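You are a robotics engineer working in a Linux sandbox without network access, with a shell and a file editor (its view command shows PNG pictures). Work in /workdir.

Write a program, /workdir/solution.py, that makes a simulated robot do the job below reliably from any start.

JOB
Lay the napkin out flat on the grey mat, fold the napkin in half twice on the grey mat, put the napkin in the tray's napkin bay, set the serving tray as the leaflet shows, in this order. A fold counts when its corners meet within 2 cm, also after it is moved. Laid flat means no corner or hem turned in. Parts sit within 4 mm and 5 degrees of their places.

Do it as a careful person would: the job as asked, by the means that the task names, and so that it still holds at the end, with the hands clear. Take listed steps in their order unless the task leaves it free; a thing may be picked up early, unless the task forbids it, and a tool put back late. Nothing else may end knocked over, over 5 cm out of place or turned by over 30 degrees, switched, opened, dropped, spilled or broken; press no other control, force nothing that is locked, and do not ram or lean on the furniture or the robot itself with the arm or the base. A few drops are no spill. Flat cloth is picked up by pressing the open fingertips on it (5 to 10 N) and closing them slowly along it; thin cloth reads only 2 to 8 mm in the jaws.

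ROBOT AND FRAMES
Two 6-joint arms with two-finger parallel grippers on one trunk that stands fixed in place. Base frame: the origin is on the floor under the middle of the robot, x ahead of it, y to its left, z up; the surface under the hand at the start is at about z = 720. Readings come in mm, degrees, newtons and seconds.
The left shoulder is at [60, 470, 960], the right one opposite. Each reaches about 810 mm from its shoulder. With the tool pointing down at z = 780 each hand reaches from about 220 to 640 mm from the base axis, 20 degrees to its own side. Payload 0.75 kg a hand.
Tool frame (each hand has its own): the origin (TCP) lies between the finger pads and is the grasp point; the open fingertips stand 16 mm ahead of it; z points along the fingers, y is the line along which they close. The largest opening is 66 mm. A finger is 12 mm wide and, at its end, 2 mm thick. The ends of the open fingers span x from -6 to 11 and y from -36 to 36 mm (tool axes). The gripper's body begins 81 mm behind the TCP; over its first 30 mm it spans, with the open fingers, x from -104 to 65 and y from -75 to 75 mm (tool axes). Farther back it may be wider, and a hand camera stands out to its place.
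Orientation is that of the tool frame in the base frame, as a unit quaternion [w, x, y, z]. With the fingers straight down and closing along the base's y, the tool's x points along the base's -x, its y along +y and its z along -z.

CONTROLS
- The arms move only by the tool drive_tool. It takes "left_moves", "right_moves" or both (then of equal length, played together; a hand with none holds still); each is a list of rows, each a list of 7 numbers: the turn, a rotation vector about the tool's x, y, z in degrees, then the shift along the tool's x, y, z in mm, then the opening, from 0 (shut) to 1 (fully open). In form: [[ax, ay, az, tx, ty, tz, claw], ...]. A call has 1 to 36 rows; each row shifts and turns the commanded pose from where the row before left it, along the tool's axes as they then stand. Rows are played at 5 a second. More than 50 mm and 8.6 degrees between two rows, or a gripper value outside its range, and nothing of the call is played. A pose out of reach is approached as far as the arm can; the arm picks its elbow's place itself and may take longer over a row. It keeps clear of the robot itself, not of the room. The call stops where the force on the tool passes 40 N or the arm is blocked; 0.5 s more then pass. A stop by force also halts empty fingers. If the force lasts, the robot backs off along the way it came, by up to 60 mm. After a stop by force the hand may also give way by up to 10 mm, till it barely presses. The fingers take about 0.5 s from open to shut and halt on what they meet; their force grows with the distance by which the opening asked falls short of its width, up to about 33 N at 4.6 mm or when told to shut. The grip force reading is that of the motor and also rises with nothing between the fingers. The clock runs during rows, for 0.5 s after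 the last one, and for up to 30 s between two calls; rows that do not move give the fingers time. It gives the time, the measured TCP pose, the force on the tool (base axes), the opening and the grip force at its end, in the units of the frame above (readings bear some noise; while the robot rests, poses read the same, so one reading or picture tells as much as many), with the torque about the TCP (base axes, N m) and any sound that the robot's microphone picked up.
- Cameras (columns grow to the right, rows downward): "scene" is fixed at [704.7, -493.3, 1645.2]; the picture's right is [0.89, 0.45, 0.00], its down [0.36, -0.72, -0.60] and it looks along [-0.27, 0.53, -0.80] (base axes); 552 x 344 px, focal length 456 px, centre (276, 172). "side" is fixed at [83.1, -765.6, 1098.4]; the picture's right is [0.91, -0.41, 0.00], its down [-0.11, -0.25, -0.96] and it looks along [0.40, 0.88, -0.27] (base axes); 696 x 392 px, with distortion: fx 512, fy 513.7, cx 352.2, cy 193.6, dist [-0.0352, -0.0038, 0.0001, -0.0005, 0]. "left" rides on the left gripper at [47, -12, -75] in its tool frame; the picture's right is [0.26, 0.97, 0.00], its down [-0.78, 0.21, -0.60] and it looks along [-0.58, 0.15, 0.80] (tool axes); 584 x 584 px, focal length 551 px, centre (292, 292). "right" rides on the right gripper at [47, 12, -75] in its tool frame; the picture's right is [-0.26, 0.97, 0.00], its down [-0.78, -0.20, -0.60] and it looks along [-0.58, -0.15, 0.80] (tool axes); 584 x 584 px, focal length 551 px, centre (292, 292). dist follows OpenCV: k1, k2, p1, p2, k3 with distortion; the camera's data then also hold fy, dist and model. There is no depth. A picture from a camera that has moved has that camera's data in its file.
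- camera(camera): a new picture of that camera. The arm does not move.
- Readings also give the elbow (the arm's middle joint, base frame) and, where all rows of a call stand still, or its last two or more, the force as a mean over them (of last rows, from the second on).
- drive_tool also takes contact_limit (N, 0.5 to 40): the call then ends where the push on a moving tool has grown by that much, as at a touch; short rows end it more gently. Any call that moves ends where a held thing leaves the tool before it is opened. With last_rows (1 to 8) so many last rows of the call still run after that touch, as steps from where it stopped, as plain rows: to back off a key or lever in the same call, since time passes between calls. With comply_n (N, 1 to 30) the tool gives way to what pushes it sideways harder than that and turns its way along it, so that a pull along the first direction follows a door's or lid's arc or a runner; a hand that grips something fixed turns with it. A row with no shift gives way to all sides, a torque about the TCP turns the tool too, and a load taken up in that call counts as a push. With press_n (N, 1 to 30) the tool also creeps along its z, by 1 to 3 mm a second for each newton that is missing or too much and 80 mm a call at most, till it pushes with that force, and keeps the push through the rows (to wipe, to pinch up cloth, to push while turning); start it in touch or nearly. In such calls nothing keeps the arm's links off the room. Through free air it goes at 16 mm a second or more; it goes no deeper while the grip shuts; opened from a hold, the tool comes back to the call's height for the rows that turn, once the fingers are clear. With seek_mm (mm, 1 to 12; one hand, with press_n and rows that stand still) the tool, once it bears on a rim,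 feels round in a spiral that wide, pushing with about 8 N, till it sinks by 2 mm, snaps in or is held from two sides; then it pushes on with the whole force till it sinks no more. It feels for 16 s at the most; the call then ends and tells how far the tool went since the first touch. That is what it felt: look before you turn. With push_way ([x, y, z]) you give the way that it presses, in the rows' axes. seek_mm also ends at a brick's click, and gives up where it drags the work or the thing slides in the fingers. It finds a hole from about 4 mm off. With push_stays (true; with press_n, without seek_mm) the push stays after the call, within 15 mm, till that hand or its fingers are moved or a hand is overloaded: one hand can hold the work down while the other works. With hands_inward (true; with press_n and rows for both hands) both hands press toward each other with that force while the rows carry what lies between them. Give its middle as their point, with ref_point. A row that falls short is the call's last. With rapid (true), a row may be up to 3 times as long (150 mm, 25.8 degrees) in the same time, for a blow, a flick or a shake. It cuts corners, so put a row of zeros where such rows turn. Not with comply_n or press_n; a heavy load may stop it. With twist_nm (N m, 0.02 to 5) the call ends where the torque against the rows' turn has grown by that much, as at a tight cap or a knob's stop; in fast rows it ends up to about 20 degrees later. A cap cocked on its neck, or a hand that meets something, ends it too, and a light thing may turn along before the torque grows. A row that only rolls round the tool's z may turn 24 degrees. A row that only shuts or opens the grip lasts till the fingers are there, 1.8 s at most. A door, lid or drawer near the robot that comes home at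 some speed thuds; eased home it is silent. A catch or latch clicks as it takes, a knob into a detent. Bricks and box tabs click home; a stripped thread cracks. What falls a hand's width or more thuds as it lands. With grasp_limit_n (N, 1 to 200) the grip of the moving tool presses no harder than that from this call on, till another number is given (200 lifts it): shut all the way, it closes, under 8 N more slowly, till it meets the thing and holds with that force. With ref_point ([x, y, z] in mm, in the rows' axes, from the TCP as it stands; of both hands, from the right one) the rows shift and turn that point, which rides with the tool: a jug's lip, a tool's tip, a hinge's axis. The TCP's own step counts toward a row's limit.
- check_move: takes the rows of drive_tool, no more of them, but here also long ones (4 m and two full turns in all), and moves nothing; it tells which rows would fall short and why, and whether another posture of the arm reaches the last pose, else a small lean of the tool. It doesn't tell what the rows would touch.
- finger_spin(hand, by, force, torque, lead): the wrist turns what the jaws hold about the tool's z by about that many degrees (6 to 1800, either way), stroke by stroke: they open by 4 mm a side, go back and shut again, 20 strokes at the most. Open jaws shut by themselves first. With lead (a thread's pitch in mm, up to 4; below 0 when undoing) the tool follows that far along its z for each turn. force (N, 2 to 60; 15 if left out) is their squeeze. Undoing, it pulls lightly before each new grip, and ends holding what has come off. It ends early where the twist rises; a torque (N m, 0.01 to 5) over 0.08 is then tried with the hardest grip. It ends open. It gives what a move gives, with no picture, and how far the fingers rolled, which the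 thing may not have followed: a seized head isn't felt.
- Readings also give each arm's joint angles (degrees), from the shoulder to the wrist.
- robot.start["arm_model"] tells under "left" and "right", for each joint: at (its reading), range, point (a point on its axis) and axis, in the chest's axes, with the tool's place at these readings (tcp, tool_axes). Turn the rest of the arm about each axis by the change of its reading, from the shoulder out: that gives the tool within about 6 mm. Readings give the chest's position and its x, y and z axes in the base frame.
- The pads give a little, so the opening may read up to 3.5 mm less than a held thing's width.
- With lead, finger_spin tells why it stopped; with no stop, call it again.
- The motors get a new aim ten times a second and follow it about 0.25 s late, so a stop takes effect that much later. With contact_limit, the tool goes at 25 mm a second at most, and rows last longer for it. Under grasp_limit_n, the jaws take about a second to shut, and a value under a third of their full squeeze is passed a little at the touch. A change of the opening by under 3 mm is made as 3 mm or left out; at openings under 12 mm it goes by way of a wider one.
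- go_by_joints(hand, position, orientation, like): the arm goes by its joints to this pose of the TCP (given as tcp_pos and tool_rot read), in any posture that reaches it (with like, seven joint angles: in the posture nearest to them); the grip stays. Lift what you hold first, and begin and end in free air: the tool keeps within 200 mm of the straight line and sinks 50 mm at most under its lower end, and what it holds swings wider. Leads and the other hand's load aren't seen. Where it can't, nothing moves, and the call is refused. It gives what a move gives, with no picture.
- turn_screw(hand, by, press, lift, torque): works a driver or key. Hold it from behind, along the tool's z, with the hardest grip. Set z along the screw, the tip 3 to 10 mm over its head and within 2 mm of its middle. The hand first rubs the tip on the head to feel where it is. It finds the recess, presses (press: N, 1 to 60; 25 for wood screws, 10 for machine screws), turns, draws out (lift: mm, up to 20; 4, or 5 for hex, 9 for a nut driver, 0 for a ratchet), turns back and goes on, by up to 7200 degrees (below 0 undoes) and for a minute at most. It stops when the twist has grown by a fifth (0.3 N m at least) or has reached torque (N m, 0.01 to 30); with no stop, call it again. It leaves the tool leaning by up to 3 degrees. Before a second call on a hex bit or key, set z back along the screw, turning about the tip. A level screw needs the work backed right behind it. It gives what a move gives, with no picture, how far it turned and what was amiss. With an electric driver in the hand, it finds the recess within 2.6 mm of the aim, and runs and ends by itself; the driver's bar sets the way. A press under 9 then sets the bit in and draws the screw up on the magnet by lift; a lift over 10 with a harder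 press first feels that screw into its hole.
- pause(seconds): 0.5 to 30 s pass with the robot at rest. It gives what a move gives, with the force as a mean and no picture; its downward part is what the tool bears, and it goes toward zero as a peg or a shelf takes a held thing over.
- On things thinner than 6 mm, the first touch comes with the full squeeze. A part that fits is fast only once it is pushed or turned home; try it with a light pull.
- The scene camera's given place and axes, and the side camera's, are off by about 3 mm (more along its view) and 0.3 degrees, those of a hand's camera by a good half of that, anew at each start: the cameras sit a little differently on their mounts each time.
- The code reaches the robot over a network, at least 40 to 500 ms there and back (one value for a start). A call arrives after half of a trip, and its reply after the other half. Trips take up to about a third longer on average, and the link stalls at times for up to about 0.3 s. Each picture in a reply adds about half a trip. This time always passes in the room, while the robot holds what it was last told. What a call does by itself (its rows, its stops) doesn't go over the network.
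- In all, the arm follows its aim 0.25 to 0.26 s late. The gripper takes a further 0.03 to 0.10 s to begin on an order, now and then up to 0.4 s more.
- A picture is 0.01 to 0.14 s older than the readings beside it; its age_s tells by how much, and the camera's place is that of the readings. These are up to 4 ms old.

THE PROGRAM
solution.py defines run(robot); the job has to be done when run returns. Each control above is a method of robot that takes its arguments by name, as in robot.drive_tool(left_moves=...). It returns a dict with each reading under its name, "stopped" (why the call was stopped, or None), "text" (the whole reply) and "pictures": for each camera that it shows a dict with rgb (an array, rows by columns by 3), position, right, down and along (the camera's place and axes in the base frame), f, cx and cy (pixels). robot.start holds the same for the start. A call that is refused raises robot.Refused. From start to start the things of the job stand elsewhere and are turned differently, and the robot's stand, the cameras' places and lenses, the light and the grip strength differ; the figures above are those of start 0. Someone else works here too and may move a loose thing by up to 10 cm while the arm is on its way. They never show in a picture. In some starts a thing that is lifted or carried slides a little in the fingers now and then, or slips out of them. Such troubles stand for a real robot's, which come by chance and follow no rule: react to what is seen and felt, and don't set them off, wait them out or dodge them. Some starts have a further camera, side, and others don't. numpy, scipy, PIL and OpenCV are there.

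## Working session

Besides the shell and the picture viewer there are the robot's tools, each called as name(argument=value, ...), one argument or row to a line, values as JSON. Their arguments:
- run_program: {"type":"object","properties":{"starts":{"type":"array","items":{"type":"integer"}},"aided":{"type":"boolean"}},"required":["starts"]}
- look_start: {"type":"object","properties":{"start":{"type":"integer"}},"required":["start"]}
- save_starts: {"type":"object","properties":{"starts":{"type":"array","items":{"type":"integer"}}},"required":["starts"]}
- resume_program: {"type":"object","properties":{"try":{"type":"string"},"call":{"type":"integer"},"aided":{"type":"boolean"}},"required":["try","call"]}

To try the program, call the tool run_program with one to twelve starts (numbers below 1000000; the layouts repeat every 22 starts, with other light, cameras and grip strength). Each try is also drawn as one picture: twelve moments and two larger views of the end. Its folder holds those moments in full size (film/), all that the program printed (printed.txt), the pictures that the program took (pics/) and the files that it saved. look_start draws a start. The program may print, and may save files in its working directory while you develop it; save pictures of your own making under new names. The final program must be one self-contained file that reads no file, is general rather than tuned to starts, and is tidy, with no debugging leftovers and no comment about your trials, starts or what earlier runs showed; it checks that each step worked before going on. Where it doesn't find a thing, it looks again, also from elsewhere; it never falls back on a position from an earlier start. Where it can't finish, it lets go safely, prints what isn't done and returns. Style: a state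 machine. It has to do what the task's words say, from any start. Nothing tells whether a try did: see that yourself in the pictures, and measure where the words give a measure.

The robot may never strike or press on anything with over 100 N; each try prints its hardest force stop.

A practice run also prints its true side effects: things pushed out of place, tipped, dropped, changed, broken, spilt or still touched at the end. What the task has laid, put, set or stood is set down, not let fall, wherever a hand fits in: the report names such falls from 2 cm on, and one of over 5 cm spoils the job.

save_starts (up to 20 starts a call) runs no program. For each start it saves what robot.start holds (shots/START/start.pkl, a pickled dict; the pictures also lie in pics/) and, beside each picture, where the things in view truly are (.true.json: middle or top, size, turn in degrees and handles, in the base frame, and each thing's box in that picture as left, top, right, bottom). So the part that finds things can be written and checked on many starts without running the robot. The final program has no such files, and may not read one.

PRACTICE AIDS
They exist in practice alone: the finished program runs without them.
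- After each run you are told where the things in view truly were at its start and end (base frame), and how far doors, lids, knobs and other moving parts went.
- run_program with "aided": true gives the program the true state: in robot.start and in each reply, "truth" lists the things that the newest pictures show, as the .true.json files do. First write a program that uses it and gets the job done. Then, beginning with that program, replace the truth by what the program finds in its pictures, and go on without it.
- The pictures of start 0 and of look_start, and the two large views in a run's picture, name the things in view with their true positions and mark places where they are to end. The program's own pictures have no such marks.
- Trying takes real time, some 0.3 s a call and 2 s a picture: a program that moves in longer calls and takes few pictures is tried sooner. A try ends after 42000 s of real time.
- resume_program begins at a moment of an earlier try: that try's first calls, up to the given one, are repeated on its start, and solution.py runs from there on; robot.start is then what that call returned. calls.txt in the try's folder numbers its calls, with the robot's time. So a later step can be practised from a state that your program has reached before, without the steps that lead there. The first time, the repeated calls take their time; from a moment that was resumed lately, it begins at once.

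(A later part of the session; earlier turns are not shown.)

```bash
cd /workdir && cat src/f_cloth.py
```

```text
# ------------------------------------------------------ handling the napkin

CLOTH = TABLE + 1       # where the fingertips meet flat cloth
STRIP_YAW = 72.0        # from the first fold to the open edge, for the second fold


class NapkinSteps:
    """The states that take the napkin from a heap to the tray's bay. Each returns the next one."""

    def look_down(self, spot, height=500.0, level=CLOTH, beyond=-np.inf, wide=False):
        """See the lying napkin from above: all of it that lies to the left of beyond."""
        arm, spot, views = self.left, at(spot, TABLE), []
        spots = [spot + heading(arm.azimuth(spot) + side) * 100 for side in (-90, 90)] if wide else [spot]
        while len(views) < len(spots):
            self.body.go(arm, arm.overlooking(spots[len(views)], height), speed=230)
            _D.tag = 'down'  #D
            views.append(self.body.view(arm))
            if len(views) == len(spots):
                napkin = Lying(views, level)
                hidden = napkin.hidden[napkin.hidden[:, 1] > beyond]
                if len(hidden) > 4 and len(views) < 6:
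                    spots.append(at(hidden[np.argmax(norm(hidden[:, None] - spots).min(1))], TABLE))
        self.napkin_place = napkin.frame.middle
        nap('   seen', False); log('   views', len(views), 'share', round(napkin.share, 2), 'size', napkin.frame.size, 'yaw', round(napkin.frame.yaw, 1), 'at', napkin.frame.middle[:2])  #D
        return napkin

    def look_round(self, arm, grip, level, distance):
        """See the lower end of the hanging napkin from three sides."""
        target = at(grip, level)
        stops = {angle: arm.sighting(target - heading(arm.azimuth(target) + angle) * distance, target)
                 for angle in range(-80, 81, 5)}
        stops = {angle: stop for angle, stop in stops.items() if stop and (90 if level > 1000 else 240) < stop[0][0] < 560}
        if not stops:
            raise Trouble("the hanging napkin cannot be looked at")
        least, most = min(stops) + 40, max(stops) - 40
        middle = np.clip(0, least, most) if least < most else (least + most) / 2
        views = []
        for angle in (middle - 40, middle, middle + 40):
            self.body.go(arm, stops[min(stops, key=lambda other: abs(other - angle))], speed=240)
            _D.tag = 'round!'  #D
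            views.append(self.body.view(arm))
        hanging = Hanging(views, grip)
        nap('   hang', False); log('   grip', grip, 'tip', hanging.tip, hanging.sure)  #D
        return hanging

    def rest(self, arm):
        return arm.aim((260, 300 * arm.side, 1050), 30, opening=JAW)

    def lift_napkin(self):
        """Pinch the napkin where it sticks out farthest, which is at a corner or near one."""
        body, left = self.body, self.left
        body.go(self.right, self.rest(self.right), speed=230)
        napkin = self.look_down(self.napkin_place, 420, BAY_FLOOR + 3)
        spots, middle = napkin.points[napkin.depth(napkin.points) > 16], napkin.points.mean(0)
        awkward = ((self.bay.margin(spots) < 32) & (self.tray.margin(spots) > -40) | (spots[:, 0] < 250)
                   | (norm((spots - left.shoulder)[:, :2]) > 660) | (norm(spots - self.missed) < 40))
        scores = (norm(spots - middle) if self.wanted is None else -norm(spots - self.wanted)) - 1000 * awkward
        spot = spots[scores.argmax()]
        if napkin.share > 0.6:
            # Held a little beside a corner, the napkin hangs with its side corners apart.
            spot = spots[np.argmax(scores - 1000 * (norm(spots - spot) < O('beside', 25)))]
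        floor = BAY_FLOOR if self.bay.margin(spot) > 0 else TRAY_TOP if self.tray.margin(spot) > 0 else TABLE
        spot = self.missed = at(spot, floor + 1)
        body.pinch(left, spot, left.standing(spot, left.handy(spot, bearing(spot - middle))), 40, within=5)
        self.missed, self.wanted = np.zeros(3), None
        body.go(left, left.aim(at(spot, TABLE + 120), 15), left.aim(at(middle, TABLE + 450), 60))
        self.napkin_place = np.array([360.0, 100.0, TABLE])
        return "take_hem"

    def hands(self):
        """The hand that holds the napkin, and the other one."""
        for arm in self.body.arms:
            if arm.holds:
                return arm, self.body.other(arm)
        raise Trouble("the napkin slipped from the hand")

    def pass_tip(self):
        """Let the napkin hang from one hand, and take its lowest tip, a corner, with the other."""
        body = self.body
        holder, taker = self.hands()
        side = holder.side
        high = np.array([320.0, 130.0 * side, 1400.0 if holder is self.left else 1560.0])
        body.move({holder: [holder.aim(high, 80)], taker: [self.rest(taker)]})
        hanging = self.look_round(taker, holder.place, 1100, 340)
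        if not (1050 < hanging.tip[2] < 1150 and hanging.sure):
            body.go(holder, holder.aim(at(high, min(1570, high[2] + 1100 - hanging.tip[2])), 80))
            hanging = self.look_round(taker, holder.place, 1110, 340)
        spot = hanging.tip + np.clip(hanging.section(15)[0] - hanging.tip, -8, 15) * [0.7, 0.7, 1]
        half = hanging.section(27)[1]
        R = min((taker.nearest_attitude(spot - 25 * UP, 155, roll) for roll in (0, -30, 30, -55, 55)),
                key=lambda axes: max(abs(axes[:, 1] @ half), 12))
        log('   half', half, 'across', round(abs(R[:, 1] @ half)))  #D
        self.close_on(taker, spot - R[:, 2] * 3, R, R[:, 2] * 60 + 10 * UP)
        length, low, high = holder.place[2] - taker.place[2], taker.place, np.array([340.0, 40.0 * side, 1410.0])
        body.move({holder: [holder.aim(low + length * np.array([0, 0.65 * side, 0.4]), 60),
                            holder.aim(high + length * np.array([0, 0.6 * side, -0.55]), 50)],
                   taker: [taker.aim(low + [0, -20 * side, 40], 110), taker.aim(high, 90)]})
        body.grip(holder, JAW)
        body.go(holder, holder.aim(holder.place + [-30, 100 * side, -60], 50))
        return "take_hem"

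    def close_on(self, arm, grip, R, way):
        """Come along a way to hanging cloth and close on it."""
        lean, roll, side = arm.stance(grip, R)
        before = (grip - way, R if arm.reaches(grip - way, R) else arm.nearest_attitude(grip - way, lean, roll, side), JAW)
        self.body.go(arm, before)
        _D.tag = 'near!'; self.body.view(arm)  #D
        self.body.go(arm, (grip - unit(way) * 6, R, JAW), speed=120)
        self.body.settle(arm, grip, within=3)
        _D.tag = 'at!'; self.body.view(arm)  #D
        self.body.grip(arm, 0, 2)
        show(arm, '   closed')  #D
        if not arm.holds:
            self.body.go(arm, before)
            raise Trouble("the fingers missed the hanging napkin")

    def take_hem(self):
        """With one corner in the left hand, take a hem close to the opposite corner, where it hangs singly."""
        left, right = self.left, self.right
        if self.hands()[0] is right:
            return "pass_tip"
        self.body.go(left, left.aim((340, 40, 1460), 90))
        try:
            hanging = self.look_round(right, left.place, 980, 290)
        except Trouble:
            return "pass_tip"
        if left.place[2] - hanging.tip[2] < 1.17 * NAPKIN:
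            return "pass_tip"
        middle, half = hanging.section(48)
        options = []
        for hem in (middle + half, middle - half):
            for off in range(-40, 41, 10):
                for lean in (115, 100, 85, 70):
                    yaw = bearing(middle - hem) + off
                    R = facing(yaw, lean)
                    grip = hanging.tip + (hem - hanging.tip) * O('hem_r', 0.5) + R[:, 2] * 4
                    if right.reaches(grip, R) and right.reaches(grip - R[:, 2] * 70, R):
                        awkward = max(0, abs(wrap(yaw - right.azimuth(grip) - 10)) - 30)
                        options.append((abs(off) + 0.5 * (115 - lean) + 0.6 * awkward, grip, R))
        if not options:
            raise Trouble("no hem of the hanging napkin is within reach")
        _, grip, R = min(options, key=lambda option: option[0])
        log('   section', middle, half, 'grip', grip, 'yaw', round(bearing(R[:, 2])))  #D
        self.close_on(right, grip, R, R[:, 2] * 70)
        return "lay_double"

    def lay_double(self):
        """Lay the napkin down doubled on a slant, which leaves a neighbour of the right hand's corner bare."""
        body, left, right = self.body, self.left, self.right
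        chord = min(norm(left.place - right.place), 456)
        radius = 765 + np.clip(0.75 * (self.mat.middle[1] - 520), -120, 0)
        low = np.array([330.0, 20.0, 1020.0])
        lefts = [left.aim(low + (chord - 15) * unit([0.1, 0.4, 0.9]), 80),
                 left.aim(low + [0, 40, 10] + (chord - 15) * unit([0.2, 0.9, 0.5]), 50, -50)]
        rights = [right.rolled(low, 130, -80), right.rolled(low + [0, 40, 10], 110, -90)]
        for azimuth, height, slack in ((72, 315, 0), (68.5, 265, 0), (61, 140, 0), (57, 45, 36)):
            way = heading(azimuth)
            lefts.append(left.aim(at(right.shoulder + way * (radius + chord - slack), TABLE + height), 0, azimuth - 180))
            rights.append(right.rolled(at(right.shoulder + way * radius, TABLE + max(height, 180)), 70, -90))
        body.go_both(lefts[:3], rights[:3], speed=170)
        body.wait(0.5)
        nap('hung')  #D
        body.go_both(lefts[3:], rights[3:], speed=130)
        if not left.holds or not right.holds:
            raise Trouble("the napkin slipped from a hand")
        self.bare_side = bearing(left.tips - right.tips) + 118
        body.grip(left, JAW, 2)
        body.go(left, left.aim(left.place + [0, 30, 120]))
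        return "take_neighbour"

    def take_neighbour(self):
        body, left, right = self.body, self.left, self.right
        napkin = self.look_down(right.tips + heading(self.bare_side - 63) * 240, 400, beyond=np.inf)
        corner, hems, cut = napkin.corner(self.bare_side)
        held, free = sorted(hems, key=lambda hem: -hem @ unit(right.tips - corner))
        log('   corner', corner, 'cut', round(cut), 'apart', round(norm(corner - right.tips)), 'held', round(bearing(held)), round(bearing(right.tips - corner)))  #D
        spot = corner + free * 33 + held * 14
        if (cut > 26.5 or not 0.55 < norm(corner - right.tips) / NAPKIN < 1.1 or self.tray.margin(spot) > -32
                or held @ unit(at(right.tips - corner, 0)) < 0.9):
            self.wanted = corner + heading(self.bare_side - 30) * 150
            raise Trouble("no neighbouring corner lies bare")
        try:
            body.pinch(left, spot, left.standing(spot, bearing(held)), 40, within=4)
        except Trouble:
            spot = spot + free * 8 + held * 6
            body.pinch(left, spot, left.standing(spot, bearing(held)), 50, within=4)
        body.go(left, left.aim(left.place + 80 * UP + 20 * held, 0, bearing(held)), speed=120)
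        return "lay_flat"

    def lay_flat(self):
        """Hold the napkin up by two neighbouring corners and draw it down toward the robot."""
        body, left, right = self.body, self.left, self.right
        far = right.within_reach(min(620, self.mat.middle[0] + 130), 768) + 390 * UP
        near = right.within_reach(300, 690) + 80 * UP
        back = unit(at(far - near, 0))
        across = np.cross(UP, back)

        def pair(p, lean, roll, drop=0.0):
            return left.aim(p + across * 342 - drop * UP, 0, bearing(-across)), right.rolled(p, lean, roll)

        high = pair(far + 10 * UP, 70, -165)
        body.go_both([left.aim((520, 450, 1080), 0, -100), high[0]], [right.rolled((500, 120, 1100), 70, -130), high[1]], speed=170)
        body.wait(1.5)
        nap('curtain')  #D
        body.go_both(*zip(pair(far - back * 30 - 8 * UP, 70, -165), pair(far - back * 190 - 165 * UP, 60, -160),
                          pair(near, 45, O('roll_e', -150), 25)), speed=150)
        nap('laid')  #D
        if not left.holds or not right.holds:
            raise Trouble("the napkin slipped from a hand")
        body.grip(right, 30, 2)
        body.go(right, (right.place - right.pose[1][:, 2] * 90, right.pose[1], None))
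        body.smooth_out(left, back * 14)
        body.go(right, self.rest(right), speed=230)
        self.napkin_place = near + (back + across) * NAPKIN / 2
        return "spread"

    def clear_edge(self):
        """From this y on, the mat is clear of the tray."""
        return max(self.mat.corners[:, 1].min(), self.tray.corners[:, 1].max() + 10)

    def clearance(self, outline):
        """How far an outline keeps inside the mat and off the tray."""
        return np.minimum(self.mat.margin(outline), -self.tray.margin(outline)).min(-1)

    def pull(self, napkin, way, turned=0.0):
        """Slide the lying napkin that way by its leading edge; taken off its middle line, it turns as it trails."""
        way, middle = at(way, 0), napkin.points.mean(0)
        spots = napkin.points[napkin.depth(napkin.points) > 30]
        far = np.maximum(*[norm((spots + end - self.left.shoulder)[:, :2]) for end in (0, way)])
        spots = spots[(self.tray.margin(spots) < -45) & (far < 640)]
        if not len(spots):
            raise Trouble("the napkin cannot be slid from where it lies")
        lead = heading(bearing(way) - turned)
        spot = spots[np.argmax((spots - middle) @ lead - 2 * norm(np.cross(spots - middle, lead)))]
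        swing = (1 - np.exp(-norm(way) / 300)) * wrap(bearing(way) - bearing(spot - middle))
        goal = middle + way + turn(0, 0, swing) @ (spot - middle)
        log('   pull', spot, goal - spot, 'swing', round(swing))  #D
        self.body.slide(self.left, spot, goal, self.left.azimuth((spot + goal) / 2))
        self.napkin_place = napkin.frame.middle + way

    def centre_on_mat(self, napkin, size):
        """Slide the napkin, which should have that size, clear onto the mat and about square to it."""
        frame = napkin.frame
        outline = Frame((0, 0), 0.6 * frame.yaw, size).outline * [1, 1, 0]
        middles = np.array([self.mat.place(x, y) for x in range(-140, 100, 6) for y in range(-140, 140, 6)])
        middles = middles[middles[:, 0] + outline[:, 0].min() > 235]
        scores = np.minimum(self.clearance(middles[:, None] + outline), 28) - middles[:, :2] @ [0.06, 0.03]
        self.pull(napkin, middles[scores.argmax()] - frame.middle, np.clip(-1.3 * frame.yaw, -25, 25))

    def spread(self):
        """Slide the napkin onto the mat, and away from any corner that lies tucked under."""
        tugs = 0
        for _ in range(10):
            napkin = self.look_down(self.napkin_place, wide=True)
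            if napkin.share < 0.7:
                raise Trouble("the napkin does not lie open")
            if self.clearance(napkin.outline) < 6:
                self.centre_on_mat(napkin, (NAPKIN, NAPKIN))
                continue
            corners = napkin.corners()
            lacks = NAPKIN - norm(corners - np.roll(corners, 1, 0))
            cuts = np.array([napkin.corner(napkin.frame.yaw + angle)[2] for angle in (-135, -45, 45, 135)])
            log('   sides', NAPKIN - lacks, 'cuts', np.round(cuts))  #D
            if napkin.share > 0.94 and cuts.max() < 14 and lacks.max() < 12:
                self.flat = napkin
                return "hand_over_hem"
            tugs += 1
            if tugs > 3:
                break
            worst = corners[np.argmax(cuts + np.maximum(lacks, np.roll(lacks, -1)).clip(0))]
            self.pull(napkin, unit(napkin.frame.middle - worst) * 80)
        raise Trouble("the napkin does not lie flat")

    def hand_over(self, edge, crease, height, radius, lean):
        """Pinch the napkin at the middle of an edge and give it, doubled, to the right hand."""
        body, left, right = self.body, self.left, self.right
        yaw, spot = bearing(crease), edge + crease * 14
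        body.pinch(left, spot, left.standing(spot, yaw - 180, 15), 40)
        nap('pinched')  #D
        meeting = next(p for p in edge - np.outer(range(-10, 500, 2), crease) if norm((p - right.shoulder)[:2]) < radius)
        raised, R = at(meeting, TABLE + height), left.pose[1]
        grip, level, _ = right.pointing(raised - 22 * UP, yaw, lean)
        body.go_both([left.poised(at(spot, TABLE + height / 2), R), left.poised(at(spot, TABLE + height), R),
                      left.poised(raised, facing(yaw - 180, 35))],
                     [(grip - level[:, 2] * gap, level, JAW) for gap in (170, 140, 100)], speed=110)
        body.settle(left, raised - left.pose[1][:, 2] * TIP, tries=1)
        nap('offered')  #D
        self.close_on(right, left.tips - 20 * UP - level[:, 2] * 3, level, level[:, 2] * 85)
        self.crease = crease

    def draw_down(self, span, rise):
        """Lift the napkin by the line between the hands and draw it down taut, so that the halves lie on each other."""
        body, left, right = self.body, self.left, self.right
        far, near = right.within_reach(575, 762), right.within_reach(338, 712)
        way = unit(near - far)
        crease = np.cross(way, UP)
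        R = turn(0, 0, wrap(bearing(crease) - bearing(left.pose[1][:, 1]) + 90, 180)) @ left.pose[1]

        def pair(share, height):
            grip = at(far + (near - far) * share, TABLE + max(height, O('floor', 36)))
            lean = np.interp(grip[2] - TABLE, (34, 56, 80), (50, 60, 72))
            ahead = span + TIP * np.sin(np.radians(lean))
            return left.poised(grip + crease * ahead + rise * UP, R), right.pointing(grip, bearing(crease), lean)

        level = right.tips + unit(at(left.tips - right.tips, 0)) * span + rise * UP
        body.go(left, left.poised(level, left.pose[1]), speed=130)
        body.go_both([left.poised(at(level, TABLE + 205 + rise), left.pose[1]), pair(0.0, 205)[0]],
                     [right.pointing(at(right.place, TABLE + 205), bearing(self.crease), 72), pair(0.0, 205)[1]], speed=130)
        body.wait(1.0)
        nap('hang'); log('   span', round(norm(left.tips - right.tips)), round(span), left.force, right.force, left.width, right.width)  #D
        body.go_both(*zip(*[pair(*key) for key in O('lay', ((0.05, 165), (0.25, 140), (0.55, 110), (0.8, 70), (1.0, 36)))]), speed=O('speed1', 100))
        nap('laid')  #D
        if not left.holds or not right.holds:
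            raise Trouble("the napkin slipped from a hand")
        body.grip(right, 30, 2)
        body.go(right, (right.place - right.pose[1][:, 2] * 70 + 30 * UP, right.pose[1], None), speed=150)
        body.go(right, self.rest(right), speed=230)
        nap('free')  #D
        body.go(left, left.poised(at(left.tips + way * 20, TABLE + 16), left.pose[1]), speed=80)
        body.let_go(left, way * 15)
        self.napkin_place, self.napkin_yaw = near + crease * (span + 36) / 2 - way * NAPKIN / 4, bearing(-way)

    def hand_over_hem(self):
        left, corners = self.left, self.flat.corners()
        hem = corners[:2].mean(0)
        self.hand_over(hem, unit(corners[2:].mean(0) - hem), 215, 766, 76)
        self.body.grip(left, 40, 2)
        self.body.go(left, (left.place + self.crease * 40 + 60 * UP, None, JAW))
        return "fold_first"

    def fold_first(self):
        """Pinch the middle of the left hem too, and fold the napkin along the line between the hands."""
        left, right = self.left, self.right
        napkin = self.look_down(right.tips + self.crease * 250, beyond=right.tips[1] + 220)
        far, near = (napkin.corner(bearing(self.crease) + angle)[0] for angle in (-40, 40))
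        along, spot = unit(far - near), (far + near) / 2
        crease = np.cross(UP, along)
        log('   corners', far, near, round(norm(far - near)))  #D
        if abs(norm(far - near) - NAPKIN) > 80:
            raise Trouble("the left hem does not lie open")
        hem = napkin.outline[np.abs((napkin.outline - spot) @ along) < 18]
        spot = spot + crease * (np.percentile((hem - spot) @ crease, 85) - 16)
        self.body.pinch(left, spot, left.standing(spot, bearing(crease)), 40)
        nap('pinched')  #D
        self.draw_down(NAPKIN - 51, O('rise1', 10))
        return "settle_strip"

    def look_at_folded(self, size):
        """See the folded napkin, whose frame has its x axis pointing away from the last fold, and check its size."""
        napkin = self.look_down(self.napkin_place, 480, wide=size[1] > 300)
        frame = napkin.align(self.napkin_yaw)
        self.napkin_yaw = frame.yaw
        if np.abs(frame.size - size).max() > 40:
            raise Trouble("the fold is not straight")
        return napkin

    def settle_strip(self):
        """Slide the folded strip wholly onto the mat."""
        for _ in range(3):
            napkin = self.look_at_folded((NAPKIN / 2, NAPKIN))
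            if self.clearance(napkin.outline) > 6:
                nap('strip', False)  #D
                return "turn_strip"
            self.centre_on_mat(napkin, napkin.frame.size + [80, 0])
        raise Trouble("the folded strip does not lie on the mat")

    def swing(self, frame, angle, goal):
        """Turn the folded napkin by drawing one end round: that end which brings it nearest to the goal."""
        options = []
        for side in range(4):
            out, reach = heading(frame.yaw + 90 * side), frame.size[side % 2] / 2 - 34
            spot, lever = frame.middle + out * reach, reach + frame.size @ frame.size / 12 / reach
            for ahead in (0.3, 0.6, 1.0) if frame.size[side % 2] > 0.8 * frame.size.max() else ():
                pivot = spot - lever * (out - np.sign(angle) * ahead * np.cross(UP, out))
                end, middle = (pivot + turn(0, 0, angle) @ (p - pivot) for p in (spot, frame.middle))
                outline = Frame(middle, frame.yaw + angle, frame.size).outline
                worst = min(self.clearance(outline), 10) + sum(min(p[0] - 270, 640 - norm((p - self.left.shoulder)[:2]), 0) for p in (spot, end))
                options.append((norm(middle - goal) - 6 * worst - 30 * ahead, spot, end, middle))
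        _, spot, end, self.napkin_place = min(options, key=lambda option: option[0])
        log('   swing', round(angle), spot, end, 'to', self.napkin_place)  #D
        self.body.slide(self.left, spot, end, self.left.azimuth((spot + end) / 2), angle)
        self.napkin_yaw = frame.yaw + angle

    def strip_place(self, yaw):
        """Where the strip should lie with that yaw, so that its fold can be handed to the right hand."""
        outline = Frame((0, 0), yaw, (NAPKIN / 2, NAPKIN)).outline * [1, 1, 0]
        options = [(max(25 + self.tray.margin(meeting + heading(yaw) * 120), 0) * 4 + way + 0.1 * x, meeting + heading(yaw) * (way + NAPKIN / 4))
                   for x in range(350, 500, 10) for meeting in [self.right.within_reach(x, 730)] for way in range(10, 300, 10)]
        return min(options, key=lambda option: option[0] - 20 * min(self.clearance(option[1] + outline) - 14, 0))[1]

    def turn_strip(self):
        """Turn the strip on the mat until its fold faces the right arm."""
        for _ in range(7):
            napkin = self.look_at_folded((NAPKIN / 2, NAPKIN))
            frame = napkin.frame
            lack = wrap(STRIP_YAW - frame.yaw)
            goal = self.strip_place(frame.yaw if abs(lack) < 12 else STRIP_YAW)
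            log('   lack', round(lack), 'goal', goal)  #D
            if abs(lack) > 12:
                self.swing(frame, lack / np.ceil(abs(lack) / 55), goal)
            elif np.any(np.abs(frame.own(goal)) > (70, 35)) or self.clearance(napkin.outline) < -5:
                self.pull(napkin, goal - frame.middle)
            else:
                self.strip = napkin
                return "hand_over_fold"
        raise Trouble("the strip cannot be turned")

    def hand_over_fold(self):
        corners = self.strip.corners()
        self.hand_over((corners[0] + corners[3]) / 2, heading(self.strip.frame.yaw), O('hand_h2', 76), 730, 60)
        return "fold_second"

    def fold_second(self):
        """Run the left fingers along the ridge that has risen across the strip, and fold the strip along it."""
        body, left, right, crease = self.body, self.left, self.right, self.crease
        top, R = left.tips, left.pose[1]
        spot = at(right.place + crease * O('run2', 124), TABLE + O('z2', 7))
        body.grip(left, O('gap2', 20), 2)
        body.go(left, left.poised((top + spot) / 2 - 6 * UP, R), left.poised(spot, R), speed=70)
        body.settle(left, spot - left.pose[1][:, 2] * TIP, within=2.5, tries=2)
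        nap('traced')  #D
        if body.grip(left, 0, 4):
            body.grip(left, 0, 2)
        show(left, '   pinch'); log('   pinch w', left.width, 'F', left.tips, right.place); nap('ridge')  #D
        if not left.holds:
            raise Trouble("the fingers lost the ridge")
        self.draw_down(norm(left.tips - right.tips) - O('slack2', 0), O('rise2', 5))
        return "check_square"

    def check_square(self):
        napkin = self.square = self.look_at_folded((NAPKIN / 2, NAPKIN / 2))
        nap('square', False)  #D
        return None
```

```bash
cd /workdir && cat src/b_calib.py src/c_plan.py src/h_job.py src/z_dev.py dev/main.py dev/x.py
```

```text
# ------------------------------------------------------------- calibration

def features(view):
    sift = cv2.SIFT_create(nfeatures=1200, contrastThreshold=0.012, enable_precise_upscale=True)
    points, words = sift.detectAndCompute(cv2.cvtColor(view.rgb, cv2.COLOR_RGB2GRAY), view.free())
    if len(points) < 12:
        return np.zeros((0, 3)), np.zeros((0, 128))
    return view.own_rays([p.pt for p in points]), np.sqrt(words / words.sum(1, keepdims=True))


def common_rays(a, b, seen_a, seen_b):
    """Rays of two views to the same spots, in each camera's own axes; None if there are few."""
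    if min(len(seen_a[0]), len(seen_b[0])) < 12:
        return None
    likeness = seen_a[1] @ seen_b[1].T
    best = np.argsort(-likeness, 1)[:, :2]
    index = np.arange(len(likeness))
    gaps = np.sqrt(np.maximum(2 - 2 * likeness[index[:, None], best], 0))
    rays_a, rays_b = seen_a[0], seen_b[0][best[:, 0]]
    across = unit(np.cross(rays_a @ a.axes.T, rays_b @ b.axes.T))
    good = ((gaps[:, 0] < 0.78 * gaps[:, 1]) & (likeness.argmax(0)[best[:, 0]] == index)
            & (np.abs(across @ (a.eye - b.eye)) < 60))
    rays_a, rays_b = rays_a[good], rays_b[good]
    if len(rays_a) < 12:
        return None
    _, kept = cv2.findEssentialMat(rays_a[:, :2] / rays_a[:, 2:], rays_b[:, :2] / rays_b[:, 2:], np.eye(3),
                                   cv2.RANSAC, 0.999, 1.2 / a.focal[0])
    if kept is None or kept.sum() < 12:
        return None
    kept = np.flatnonzero(kept)
    kept = kept[np.linspace(0, len(kept) - 1, min(len(kept), 60)).astype(int)]
    return rays_a[kept], rays_b[kept]


def calibrate(arms, views):
    """Fit the joint offsets and camera mounts so that rays to the same spots meet.

    Returns the median miss in pixels and, for each arm, the number of rays it was fitted to.
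    """
    seen = [features(view) for view in views]
    pairs = [(i, j, common_rays(views[i], views[j], seen[i], seen[j])) for i in range(len(views)) for j in range(i)]
    pairs = [(i, j, *rays) for i, j, rays in pairs if rays]
    if not pairs:
        return np.inf, [0, 0]
    first, second = (np.concatenate([[pair[k]] * len(pair[2]) for pair in pairs]) for k in (0, 1))
    rays_a, rays_b = (np.concatenate([pair[k] for pair in pairs]) for k in (2, 3))
    spread = np.tile([0.4, 0.4, 0.4, 3, 3, 3, 0.2, 0.2, 0.2, 1.5, 1.5, 2.5], len(arms))

    def misses(x):
        x = dict(zip(arms, x.reshape(-1, 2, 6)))
        eyes, axes = map(np.array, zip(*[view.located(*x[view.arm]) for view in views]))
        a, b = np.einsum("nij,nj->ni", axes[first], rays_a), np.einsum("nij,nj->ni", axes[second], rays_b)
        base = unit(eyes[first] - eyes[second])
        across = np.cross(base, a)
        return views[0].focal[0] * (across * b).sum(1) / np.hypot(norm(across), norm(np.cross(base, b)))

    x = np.zeros(len(spread))
    for scale in (8.0, 2.0, 0.6, 0.6):
        weights = 1 / np.sqrt(1 + (misses(x) / scale) ** 2) if x.any() else 1.0
        x = least_squares(lambda v: np.concatenate([misses(v) * weights / scale, 2 * v / spread]), x,
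                          loss="soft_l1", max_nfev=12).x
    for arm, (offsets, mount) in zip(arms, x.reshape(-1, 2, 6)):
        arm.offsets, arm.mount = offsets, mount
    for view in views:
        view.locate()
    good = np.abs(misses(x)) < 1
    owner = np.array([arms.index(view.arm) for view in views])
    return np.median(np.abs(misses(x))), [int((good & ((owner[first] == k) | (owner[second] == k))).sum())
                                          for k in range(len(arms))]


# ------------------------------------------------------ the table from above

CELL = 2.0
PLAN_CORNER, PLAN_CELLS = np.array([130.0, -560.0]), (390, 740)
MAT_SIZE, TRAY_SIZE = np.array([540.0, 560.0]), np.array([330.0, 270.0])
TRAY_TOP, BAY_FLOOR = TABLE + 20, TABLE + 6


def plan(level):
    """A grid of points over the table: rows run along x, columns along y."""
    cells = np.moveaxis(np.indices(PLAN_CELLS), 0, -1)
    return np.dstack([PLAN_CORNER + cells * CELL, np.full(PLAN_CELLS, level)])


def mosaic(views, images, points):
    """What most of the views show at the points."""
    with warnings.catch_warnings(action="ignore"):
        return np.nanmedian([view.shows(image, points) for view, image in zip(views, images)], 0)


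def disc(size):
    size = max(int(size), 1) | 1
    return cv2.getStructuringElement(cv2.MORPH_ELLIPSE, (size, size))


def balanced(view):
    """The picture, smoothed a little and rid of its colour cast."""
    rgb = cv2.GaussianBlur(view.rgb.astype(np.float32), (0, 0), 0.9)
    pixels = rgb[view.free() > 0][::7]
    pixels = pixels[(pixels.max(1) < 245) & (pixels.min(1) > 45) & (pixels.min(1) > 0.72 * pixels.max(1))]
    cast = np.median(pixels / pixels.mean(1, keepdims=True), 0) if len(pixels) > 500 else 1.0
    return rgb / np.float32(cast)


class Frame:
    """A rectangle on the table."""

    def __init__(self, middle, yaw, size):
        self.middle, self.yaw, self.size = at(middle, TABLE), yaw, np.asarray(size)

    def place(self, x, y, z=TABLE):
        return at(self.middle + turn(0, 0, self.yaw) @ [x, y, 0], z)

    def own(self, points):
        return ((np.asarray(points) - self.middle) @ turn(0, 0, self.yaw))[..., :2]

    def margin(self, points):
        """How far the points lie inside the rectangle."""
        return (self.size / 2 - np.abs(self.own(points))).min(-1)

    @property
    def corners(self):
        return np.array([self.place(*(self.size / 2 * signs)) for signs in ([-1, -1], [1, -1], [1, 1], [-1, 1])])

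    @property
    def outline(self):
        return np.linspace(self.corners, np.roll(self.corners, 1, 0), 12).reshape(-1, 3)

    @classmethod
    def found(cls, evidence, size, yaws):
        """The rectangle of that size whose border has the most evidence inside and the least outside."""
        known = np.isfinite(evidence)
        evidence = np.where(known, evidence, np.mean(evidence[known])).astype(np.float32)
        reach = int(norm(size) / 2 / CELL) + 8
        offsets = np.dstack([*np.indices((2 * reach + 1,) * 2) - reach, np.zeros((2 * reach + 1,) * 2)]) * CELL
        fits = []
        for yaw in yaws:
            margin = cls(np.zeros(2), yaw, size).margin(offsets)
            ring = np.clip(margin / CELL, -1, 1) * (np.abs(margin) < 10)
            scores = cv2.filter2D(evidence, -1, (2 * ring / np.abs(ring).sum()).astype(np.float32))
            scores[:int(size.min() / 2 / CELL)] = 0
            cell = np.unravel_index(scores.argmax(), scores.shape)
            fits.append((scores[cell], cls(PLAN_CORNER + CELL * np.array(cell), yaw, size)))
        return max(fits, key=lambda fit: fit[0])


def brownness(rgb):
    r, g, b = np.moveaxis(rgb, -1, 0)
    return np.clip((r - b - 2 * np.maximum(np.abs(g - (0.35 * r + 0.65 * b)) - 0.15 * (r - b), 0)) / (r + g + b + 20) / 0.13, 0, 1)


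def find_tray(views):
    evidence = mosaic(views, [brownness(balanced(view)) for view in views], plan(TRAY_TOP - 4))
    _, tray = Frame.found(evidence, TRAY_SIZE, np.arange(-42, 43, 3))
    score, tray = Frame.found(evidence, TRAY_SIZE, tray.yaw + np.arange(-2, 2.1, 0.5))
    if score < 0.3:
        raise Trouble("the tray is not seen")
    return tray


def find_mat(views):
    evidence = mosaic(views, [-np.log(balanced(view).mean(2) + 30) for view in views], plan(TABLE))
    score, mat = Frame.found(evidence, MAT_SIZE, np.arange(-6, 7, 2))
    if score < 0.1:
        raise Trouble("the mat is not seen")
    return mat


# ------------------------------------------------------------------ the job

# For each pair of survey pictures and each hand: place, lean and yaw.
SURVEY = [(((300, 330, 1080), -10, -30), ((230, -280, 1050), -5, 10)),
          (((250, 170, 1060), 0, 10), ((330, -330, 1020), -15, 60)),
          (((430, 330, 980), -15, -95), ((260, -170, 940), 5, -20)),
          (((330, 110, 940), 15, -40), ((470, -330, 960), 0, 110)),
          (((300, 420, 1150), -15, -5), ((300, -40, 1030), 5, 20)),
          (((480, 380, 1200), -25, 100), ((380, -60, 930), 25, 70)),
          (((400, 30, 960), 20, 0), ((300, -400, 1000), 0, 30)),
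          (((480, 120, 1000), 10, -130), ((380, -330, 900), 15, 40))]

# Where the job goes on after a trouble in each state.
FALLBACK = dict(survey="survey", lift_napkin="lift_napkin", pass_tip="take_hem", take_hem="take_hem",
                lay_double="take_hem", take_neighbour="lift_napkin", lay_flat="take_hem", spread="lift_napkin",
                hand_over_hem="spread", fold_first="spread", settle_strip="lift_napkin", turn_strip="lift_napkin",
                hand_over_fold="turn_strip", fold_second="lift_napkin", check_square="lift_napkin", stow="check_square")


class Job(NapkinSteps):
    """The state machine."""

    def __init__(self, body):
        self.body, self.left, self.right = body, body.left, body.right
        self.tray = self.mat = self.napkin_place = None
        self.napkin_yaw = 0.0
        self.troubles, self.fallback = 0, "survey"
        self.missed, self.wanted = np.zeros(3), None

    @property
    def bay(self):
        return Frame(self.tray.place(-40, 0), self.tray.yaw, (232, 250))

    def survey(self):
        """Look at the table from many sides, calibrate the arms by it and find the tray and the mat."""
        body, views = self.body, []
        for left, right in SURVEY:
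            body.go_both([self.left.aim(*left, JAW)], [self.right.aim(*right, JAW)], speed=240)
            views += [body.view(arm) for arm in body.arms]
        miss, rays = calibrate(body.arms, views)
        if miss > 0.6 or min(rays) < 100:
            raise Trouble("the hands' pictures do not fit together")
        self.tray, self.mat = find_tray(views), find_mat(views)
        self.napkin_place = Lying(views, TABLE + 25).frame.middle
        return "lift_napkin"

    def free_hands(self, keeper=None):
        """Set down what the hands hold, but for the keeper, and raise them."""
        body = self.body
        for arm in body.arms:
            if arm is keeper:
                continue
            if arm.holds and not keeper:
                out = at(arm.place - arm.shoulder, 0)
                spot = arm.shoulder + unit(out) * min(norm(out), 730)
                if arm.place[2] > TABLE + 250:
                    spot = arm.within_reach(420, 700 if arm is self.right else 400)
                body.go(arm, (at(spot, min(arm.place[2], TABLE + 110)), None, None), speed=130)
            body.grip(arm, JAW, 2)
            body.go(arm, arm.aim(at(arm.place + [0, 60 * arm.side, 0], max(arm.place[2], TABLE + 200)), 40))

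    def recover(self):
        """Make ready for the state that follows a trouble."""
        holder = next((arm for arm in self.body.arms if arm.holds), None)
        if self.fallback == "take_hem" and holder:
            self.free_hands(holder)
            self.body.go(holder, holder.aim(at(holder.place, max(holder.place[2], TABLE + 300)), 70))
            return self.fallback
        self.free_hands()
        return "lift_napkin" if self.fallback == "take_hem" else self.fallback

    def run(self, state="survey"):
        while state and self.troubles <= O('troubles', 2):
            _D.state = state; _D.tag = ''; save_state(self, state); log(f'== {state} t={_D.now} real={time.time() - _D.t0:.0f}')  #D
            if state == O('until', None) and _D.calls > _D.begun: return  #D
            try:
                state = getattr(self, state)()
            except Trouble as trouble:
                print(f"{state}: {trouble}")
                log('!!', state, trouble)  #D
                self.troubles += 1
                self.fallback, state = FALLBACK.get(state, self.fallback), "recover"


# ==== development only ====
import pickle, time, os, io, json, traceback
np.set_printoptions(suppress=True, precision=1, linewidth=220)
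class _D: n = 0; truth = {}; t0 = time.time(); now = 0; last = None; tag = ''; calls = 0; variant = 0; opt = {}; state = ''
class _Spy:
    def __init__(s, robot):
        s._r = robot; s.start = robot.start; s.Refused = robot.Refused; _D.last = robot.start; _D.t0 = time.time()
        for t in robot.start.get('truth') or []: _D.truth[t['name']] = t
    def __getattr__(s, name):
        f = getattr(s._r, name)
        def call(**kw):
            if time.time() - _D.t0 > O('real', 2400): raise SystemError('out of real time')
            _D.calls += 1; r = f(**kw)
            for t in r.get('truth') or []: _D.truth[t['name']] = t
            if 'time' in r: _D.now = r['time']; _D.last = r
            open('text.txt','a').write(f'--- {_D.calls} {name} {[(k,len(v) if isinstance(v,list) else v) for k,v in kw.items()]}\n'+r.get('text','')+'\n')
            for k in r:
                if 'out of reach' in k: log('   SHORT', k[:10], r[k])
            if r.get('stopped'): log('   STOP', name, r['stopped'][:110])
            if name == 'camera':
                p = dict(r['pictures'][kw['camera']])
                p.update(cam=kw['camera'], tag=_D.tag, state=_D.state, truth=r.get('truth'), calls=_D.calls, cal={a.name: (a.offsets, a.mount) for a in _D.body.arms},
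                         read={k: v for k, v in _D.last.items() if k not in ('pictures', 'text', 'truth', 'arm_model')})
                pickle.dump(p, open(f'p{_D.n:03d}.pkl', 'wb')); _D.n += 1
            return r
        return call
def log(*a):
    with open('log.txt', 'a') as f: print(f'[{_D.calls}]', *a, file=f)
def dev_body(robot):
    if 'arm_model' not in robot.start: robot.start['arm_model'] = pickle.load(open('/workdir/shots/0/start.pkl', 'rb'))['arm_model']
    _D.body = Body(_Spy(robot)); return _D.body
def show(arm, tag=''):
    p = arm.place; lean, yaw, side = arm.stance(*arm.pose); yaw += arm.azimuth(p)
    log(tag, arm.name, p, f'lean {lean:.1f} side {side:.1f} yaw {yaw:.1f} w {arm.width}', 'F', arm.force)
def pic(b, cam, tag=''):
    _D.tag = tag; v = b.view(cam); _D.tag = ''; return v
def corners(): return np.array(_D.truth['napkin']['own_corners'], float)
def gaps():
    c = corners(); return [int(norm(c[i] - c[j])) for i, j in ((0, 1), (1, 2), (2, 3), (3, 0), (0, 2), (1, 3))]
def nap(tag='', look=True):
    if not _D.truth: return
    if look and O('side', 0): pic(_D.body, 'side', tag + '_s')
    if look: pic(_D.body, 'scene', tag)
    t = _D.truth.get('napkin')
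    if t: log(tag, 'NAP', corners().astype(int).tolist(), 'open', t['lies_open'], 'top', t['top_z'], 'gaps', gaps())
def start_no(): return int(os.getcwd().split('start')[-1].split('_')[0])
class _P(pickle.Pickler):
    def persistent_id(s, o):
        if isinstance(o, Arm): return ('arm', o.name)
        if isinstance(o, Body): return ('body',)
        if globals().get(type(o).__name__) is type(o) and type(o).__module__ == Arm.__module__: return ('obj', type(o).__name__, o.__dict__)
class _U(pickle.Unpickler):
    def persistent_load(s, k):
        if k[0] == 'arm': return getattr(_D.body, k[1])
        if k[0] == 'body': return _D.body
        o = object.__new__(globals()[k[1]]); o.__dict__.update(k[2]); return o
def save_state(job, name):
    arms = [(a.offsets, a.mount, a.command, a.opening, a.lag) for a in _D.body.arms]
    _P(open(f's{_D.calls:04d}_{name}.pkl', 'wb')).dump((name, _D.calls, arms, {k: v for k, v in job.__dict__.items()}, _D.truth))
def load_state(job, path):
    name, _D.calls, arms, d, truth = _U(open(path, 'rb')).load(); job.__dict__.update(d); _D.truth = {**truth, **_D.truth}
    for a, v in zip(_D.body.arms, arms): a.offsets, a.mount, a.command, a.opening, a.lag = v
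    return name
def order():
    """options of this run; resumed runs take theirs in turn from the queue"""
    plan = json.load(open('/workdir/plan.json')); opt = dict(plan.get('all', {}))
    if _D.first['time'] > 1:
        for n, o in enumerate(plan['queue']):
            if o['start'] != start_no(): continue
            try: os.mkdir(f'/workdir/var/{n}'); opt.update(o); break
            except FileExistsError: pass
        else: raise SystemError('no order')
    return opt
def O(key, default): return _D.opt.get(key, default)
def order():
    """options of this run; resumed runs take theirs in turn from the queue"""
    plan = json.load(open('/workdir/plan.json')); opt = dict(plan.get('all', {}))
    if _D.first['time'] > 1:
        for n, o in enumerate(plan['queue']):
            if o['start'] != start_no(): continue
            try: os.mkdir(f'/workdir/var/{n}'); opt.update(o); break
            except FileExistsError: pass
        else: raise SystemError('no order')
    return opt
def O(key, default): return _D.opt.get(key, default)
def run(robot):
    _D.first = dict(robot.start); _D.opt = order(); job = Job(dev_body(robot)); state = 'survey'
    if 'state' in _D.opt: state = load_state(job, _D.opt['state']); state = O('begin', state); job.troubles = 0
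    _D.begun = _D.calls; log('options', _D.opt)
    try: job.run(state)
    except Exception: log(traceback.format_exc()); print(traceback.format_exc()[-600:])
    log(f'== end t={_D.now} real={time.time() - _D.t0:.0f}')
def _place(self):
    self.napkin_yaw = self.strip.frame.yaw; napkin = self.strip
    for _ in range(4):
        frame = napkin.frame; goal = np.array([450, 465, TABLE])
        if abs(frame.yaw) > 10: self.swing(frame, -frame.yaw, goal)
        elif norm(goal - frame.middle) > 30: self.pull(napkin, goal - frame.middle)
        else: break
        napkin = self.strip = self.look_at_folded((NAPKIN / 2, NAPKIN))
    return 'pivot'
def rel(tag, way):
    c = corners(); c = (c - c.mean(0)) @ np.array([np.cross(way, UP), way, UP]).T
    log('   rel', tag, '(crease,way,up)', np.round(c).astype(int).tolist())
def _pivot(self):
    body, left = self.body, self.left
    corners = self.strip.corners()
    way = unit(corners[1] + corners[0] - corners[2] - corners[3]); across = np.cross(UP, way)
    spot = corners.mean(0) + across * O('off', 0) + way * O('bias', 0)
    rel('start', way)
    body.pinch(left, spot, left.standing(spot, bearing(across)), O('open2', JAW), O('n2', 12), ridge=O('ridge', 26))
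    nap('pinched'); rel('pinched', way)
    def stop(run, height, pitch): return left.poised(at(spot + way * run, TABLE + height), facing(bearing(across), 0, pitch))
    keys = O('keys', ((15, 50, 0), (50, 100, 0), (100, 130, 0), (146, 138, 10), (190, 135, 20), (230, 118, 30), (270, 80, 40), (300, 40, 40), (315, 16, 40)))
    body.go(left, *[stop(*k) for k in keys[:4]], speed=O('speed', 100)); nap('top'); log('   tips', left.tips - spot); rel('top', way)
    body.go(left, *[stop(*k) for k in keys[4:6]], speed=O('speed', 100)); nap('past'); log('   tips', left.tips - spot)
    body.go(left, *[stop(*k) for k in keys[6:]], speed=O('speed', 100)); nap('laid'); rel('laid', way)
    body.let_go(left, way * 15)
    self.look_down(spot + way * (keys[-1][0] - 60), 400, beyond=np.inf); rel('end', way)
    return 'flap'
Job.place, Job.pivot, Job.flap = _place, _pivot, lambda self: None
def _over_p(self):
    body, left = self.body, self.left
    C, P, P2, C2 = self.strip.corners()
    u, v = unit(C2 - C), unit(P - C)
    a, b = O('in_u', 26), O('in_v', 47); spot = P + u * a - v * b; yaw = bearing(u)
    first, last, height, low = O('first', 15), O('last', -40), O('h', 130), O('low', 16)
    goal = P2 - u * O('to_u', 20) - v * O('to_v', 16)
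    rel('start', u)
    body.pinch(left, spot, left.standing(spot, yaw, first), O('open2', JAW), O('n2', 12), ridge=O('ridge', 26))
    nap('pinched'); rel('pinched', u)
    stops = [left.poised(at(spot + (goal - spot) * (1 - np.cos(np.radians(t))) / 2, TABLE + low * t / 180 + height * np.sin(np.radians(t))),
                         facing(yaw, first + (last - first) * t / 180)) for t in (25, 55, 90, 125, 155, 180)]
    body.go(left, *stops[:3], speed=O('speed', 120)); nap('top')
    body.go(left, *stops[3:], speed=O('speed', 120)); nap('down'); rel('down', u)
    log('   pinch w', left.width, 'F', left.tips - goal)
    body.grip(left, 30, 3)
    body.go(left, (left.place + u * 25 + 30 * UP, None, None), (left.place + u * 25 + 90 * UP, None, JAW), speed=140)
    nap('free')
    self.look_down((C2 + P2) / 2 - u * 100, 400, beyond=np.inf); rel('end', u)
    return 'flap'
Job.over_p = _over_p
```

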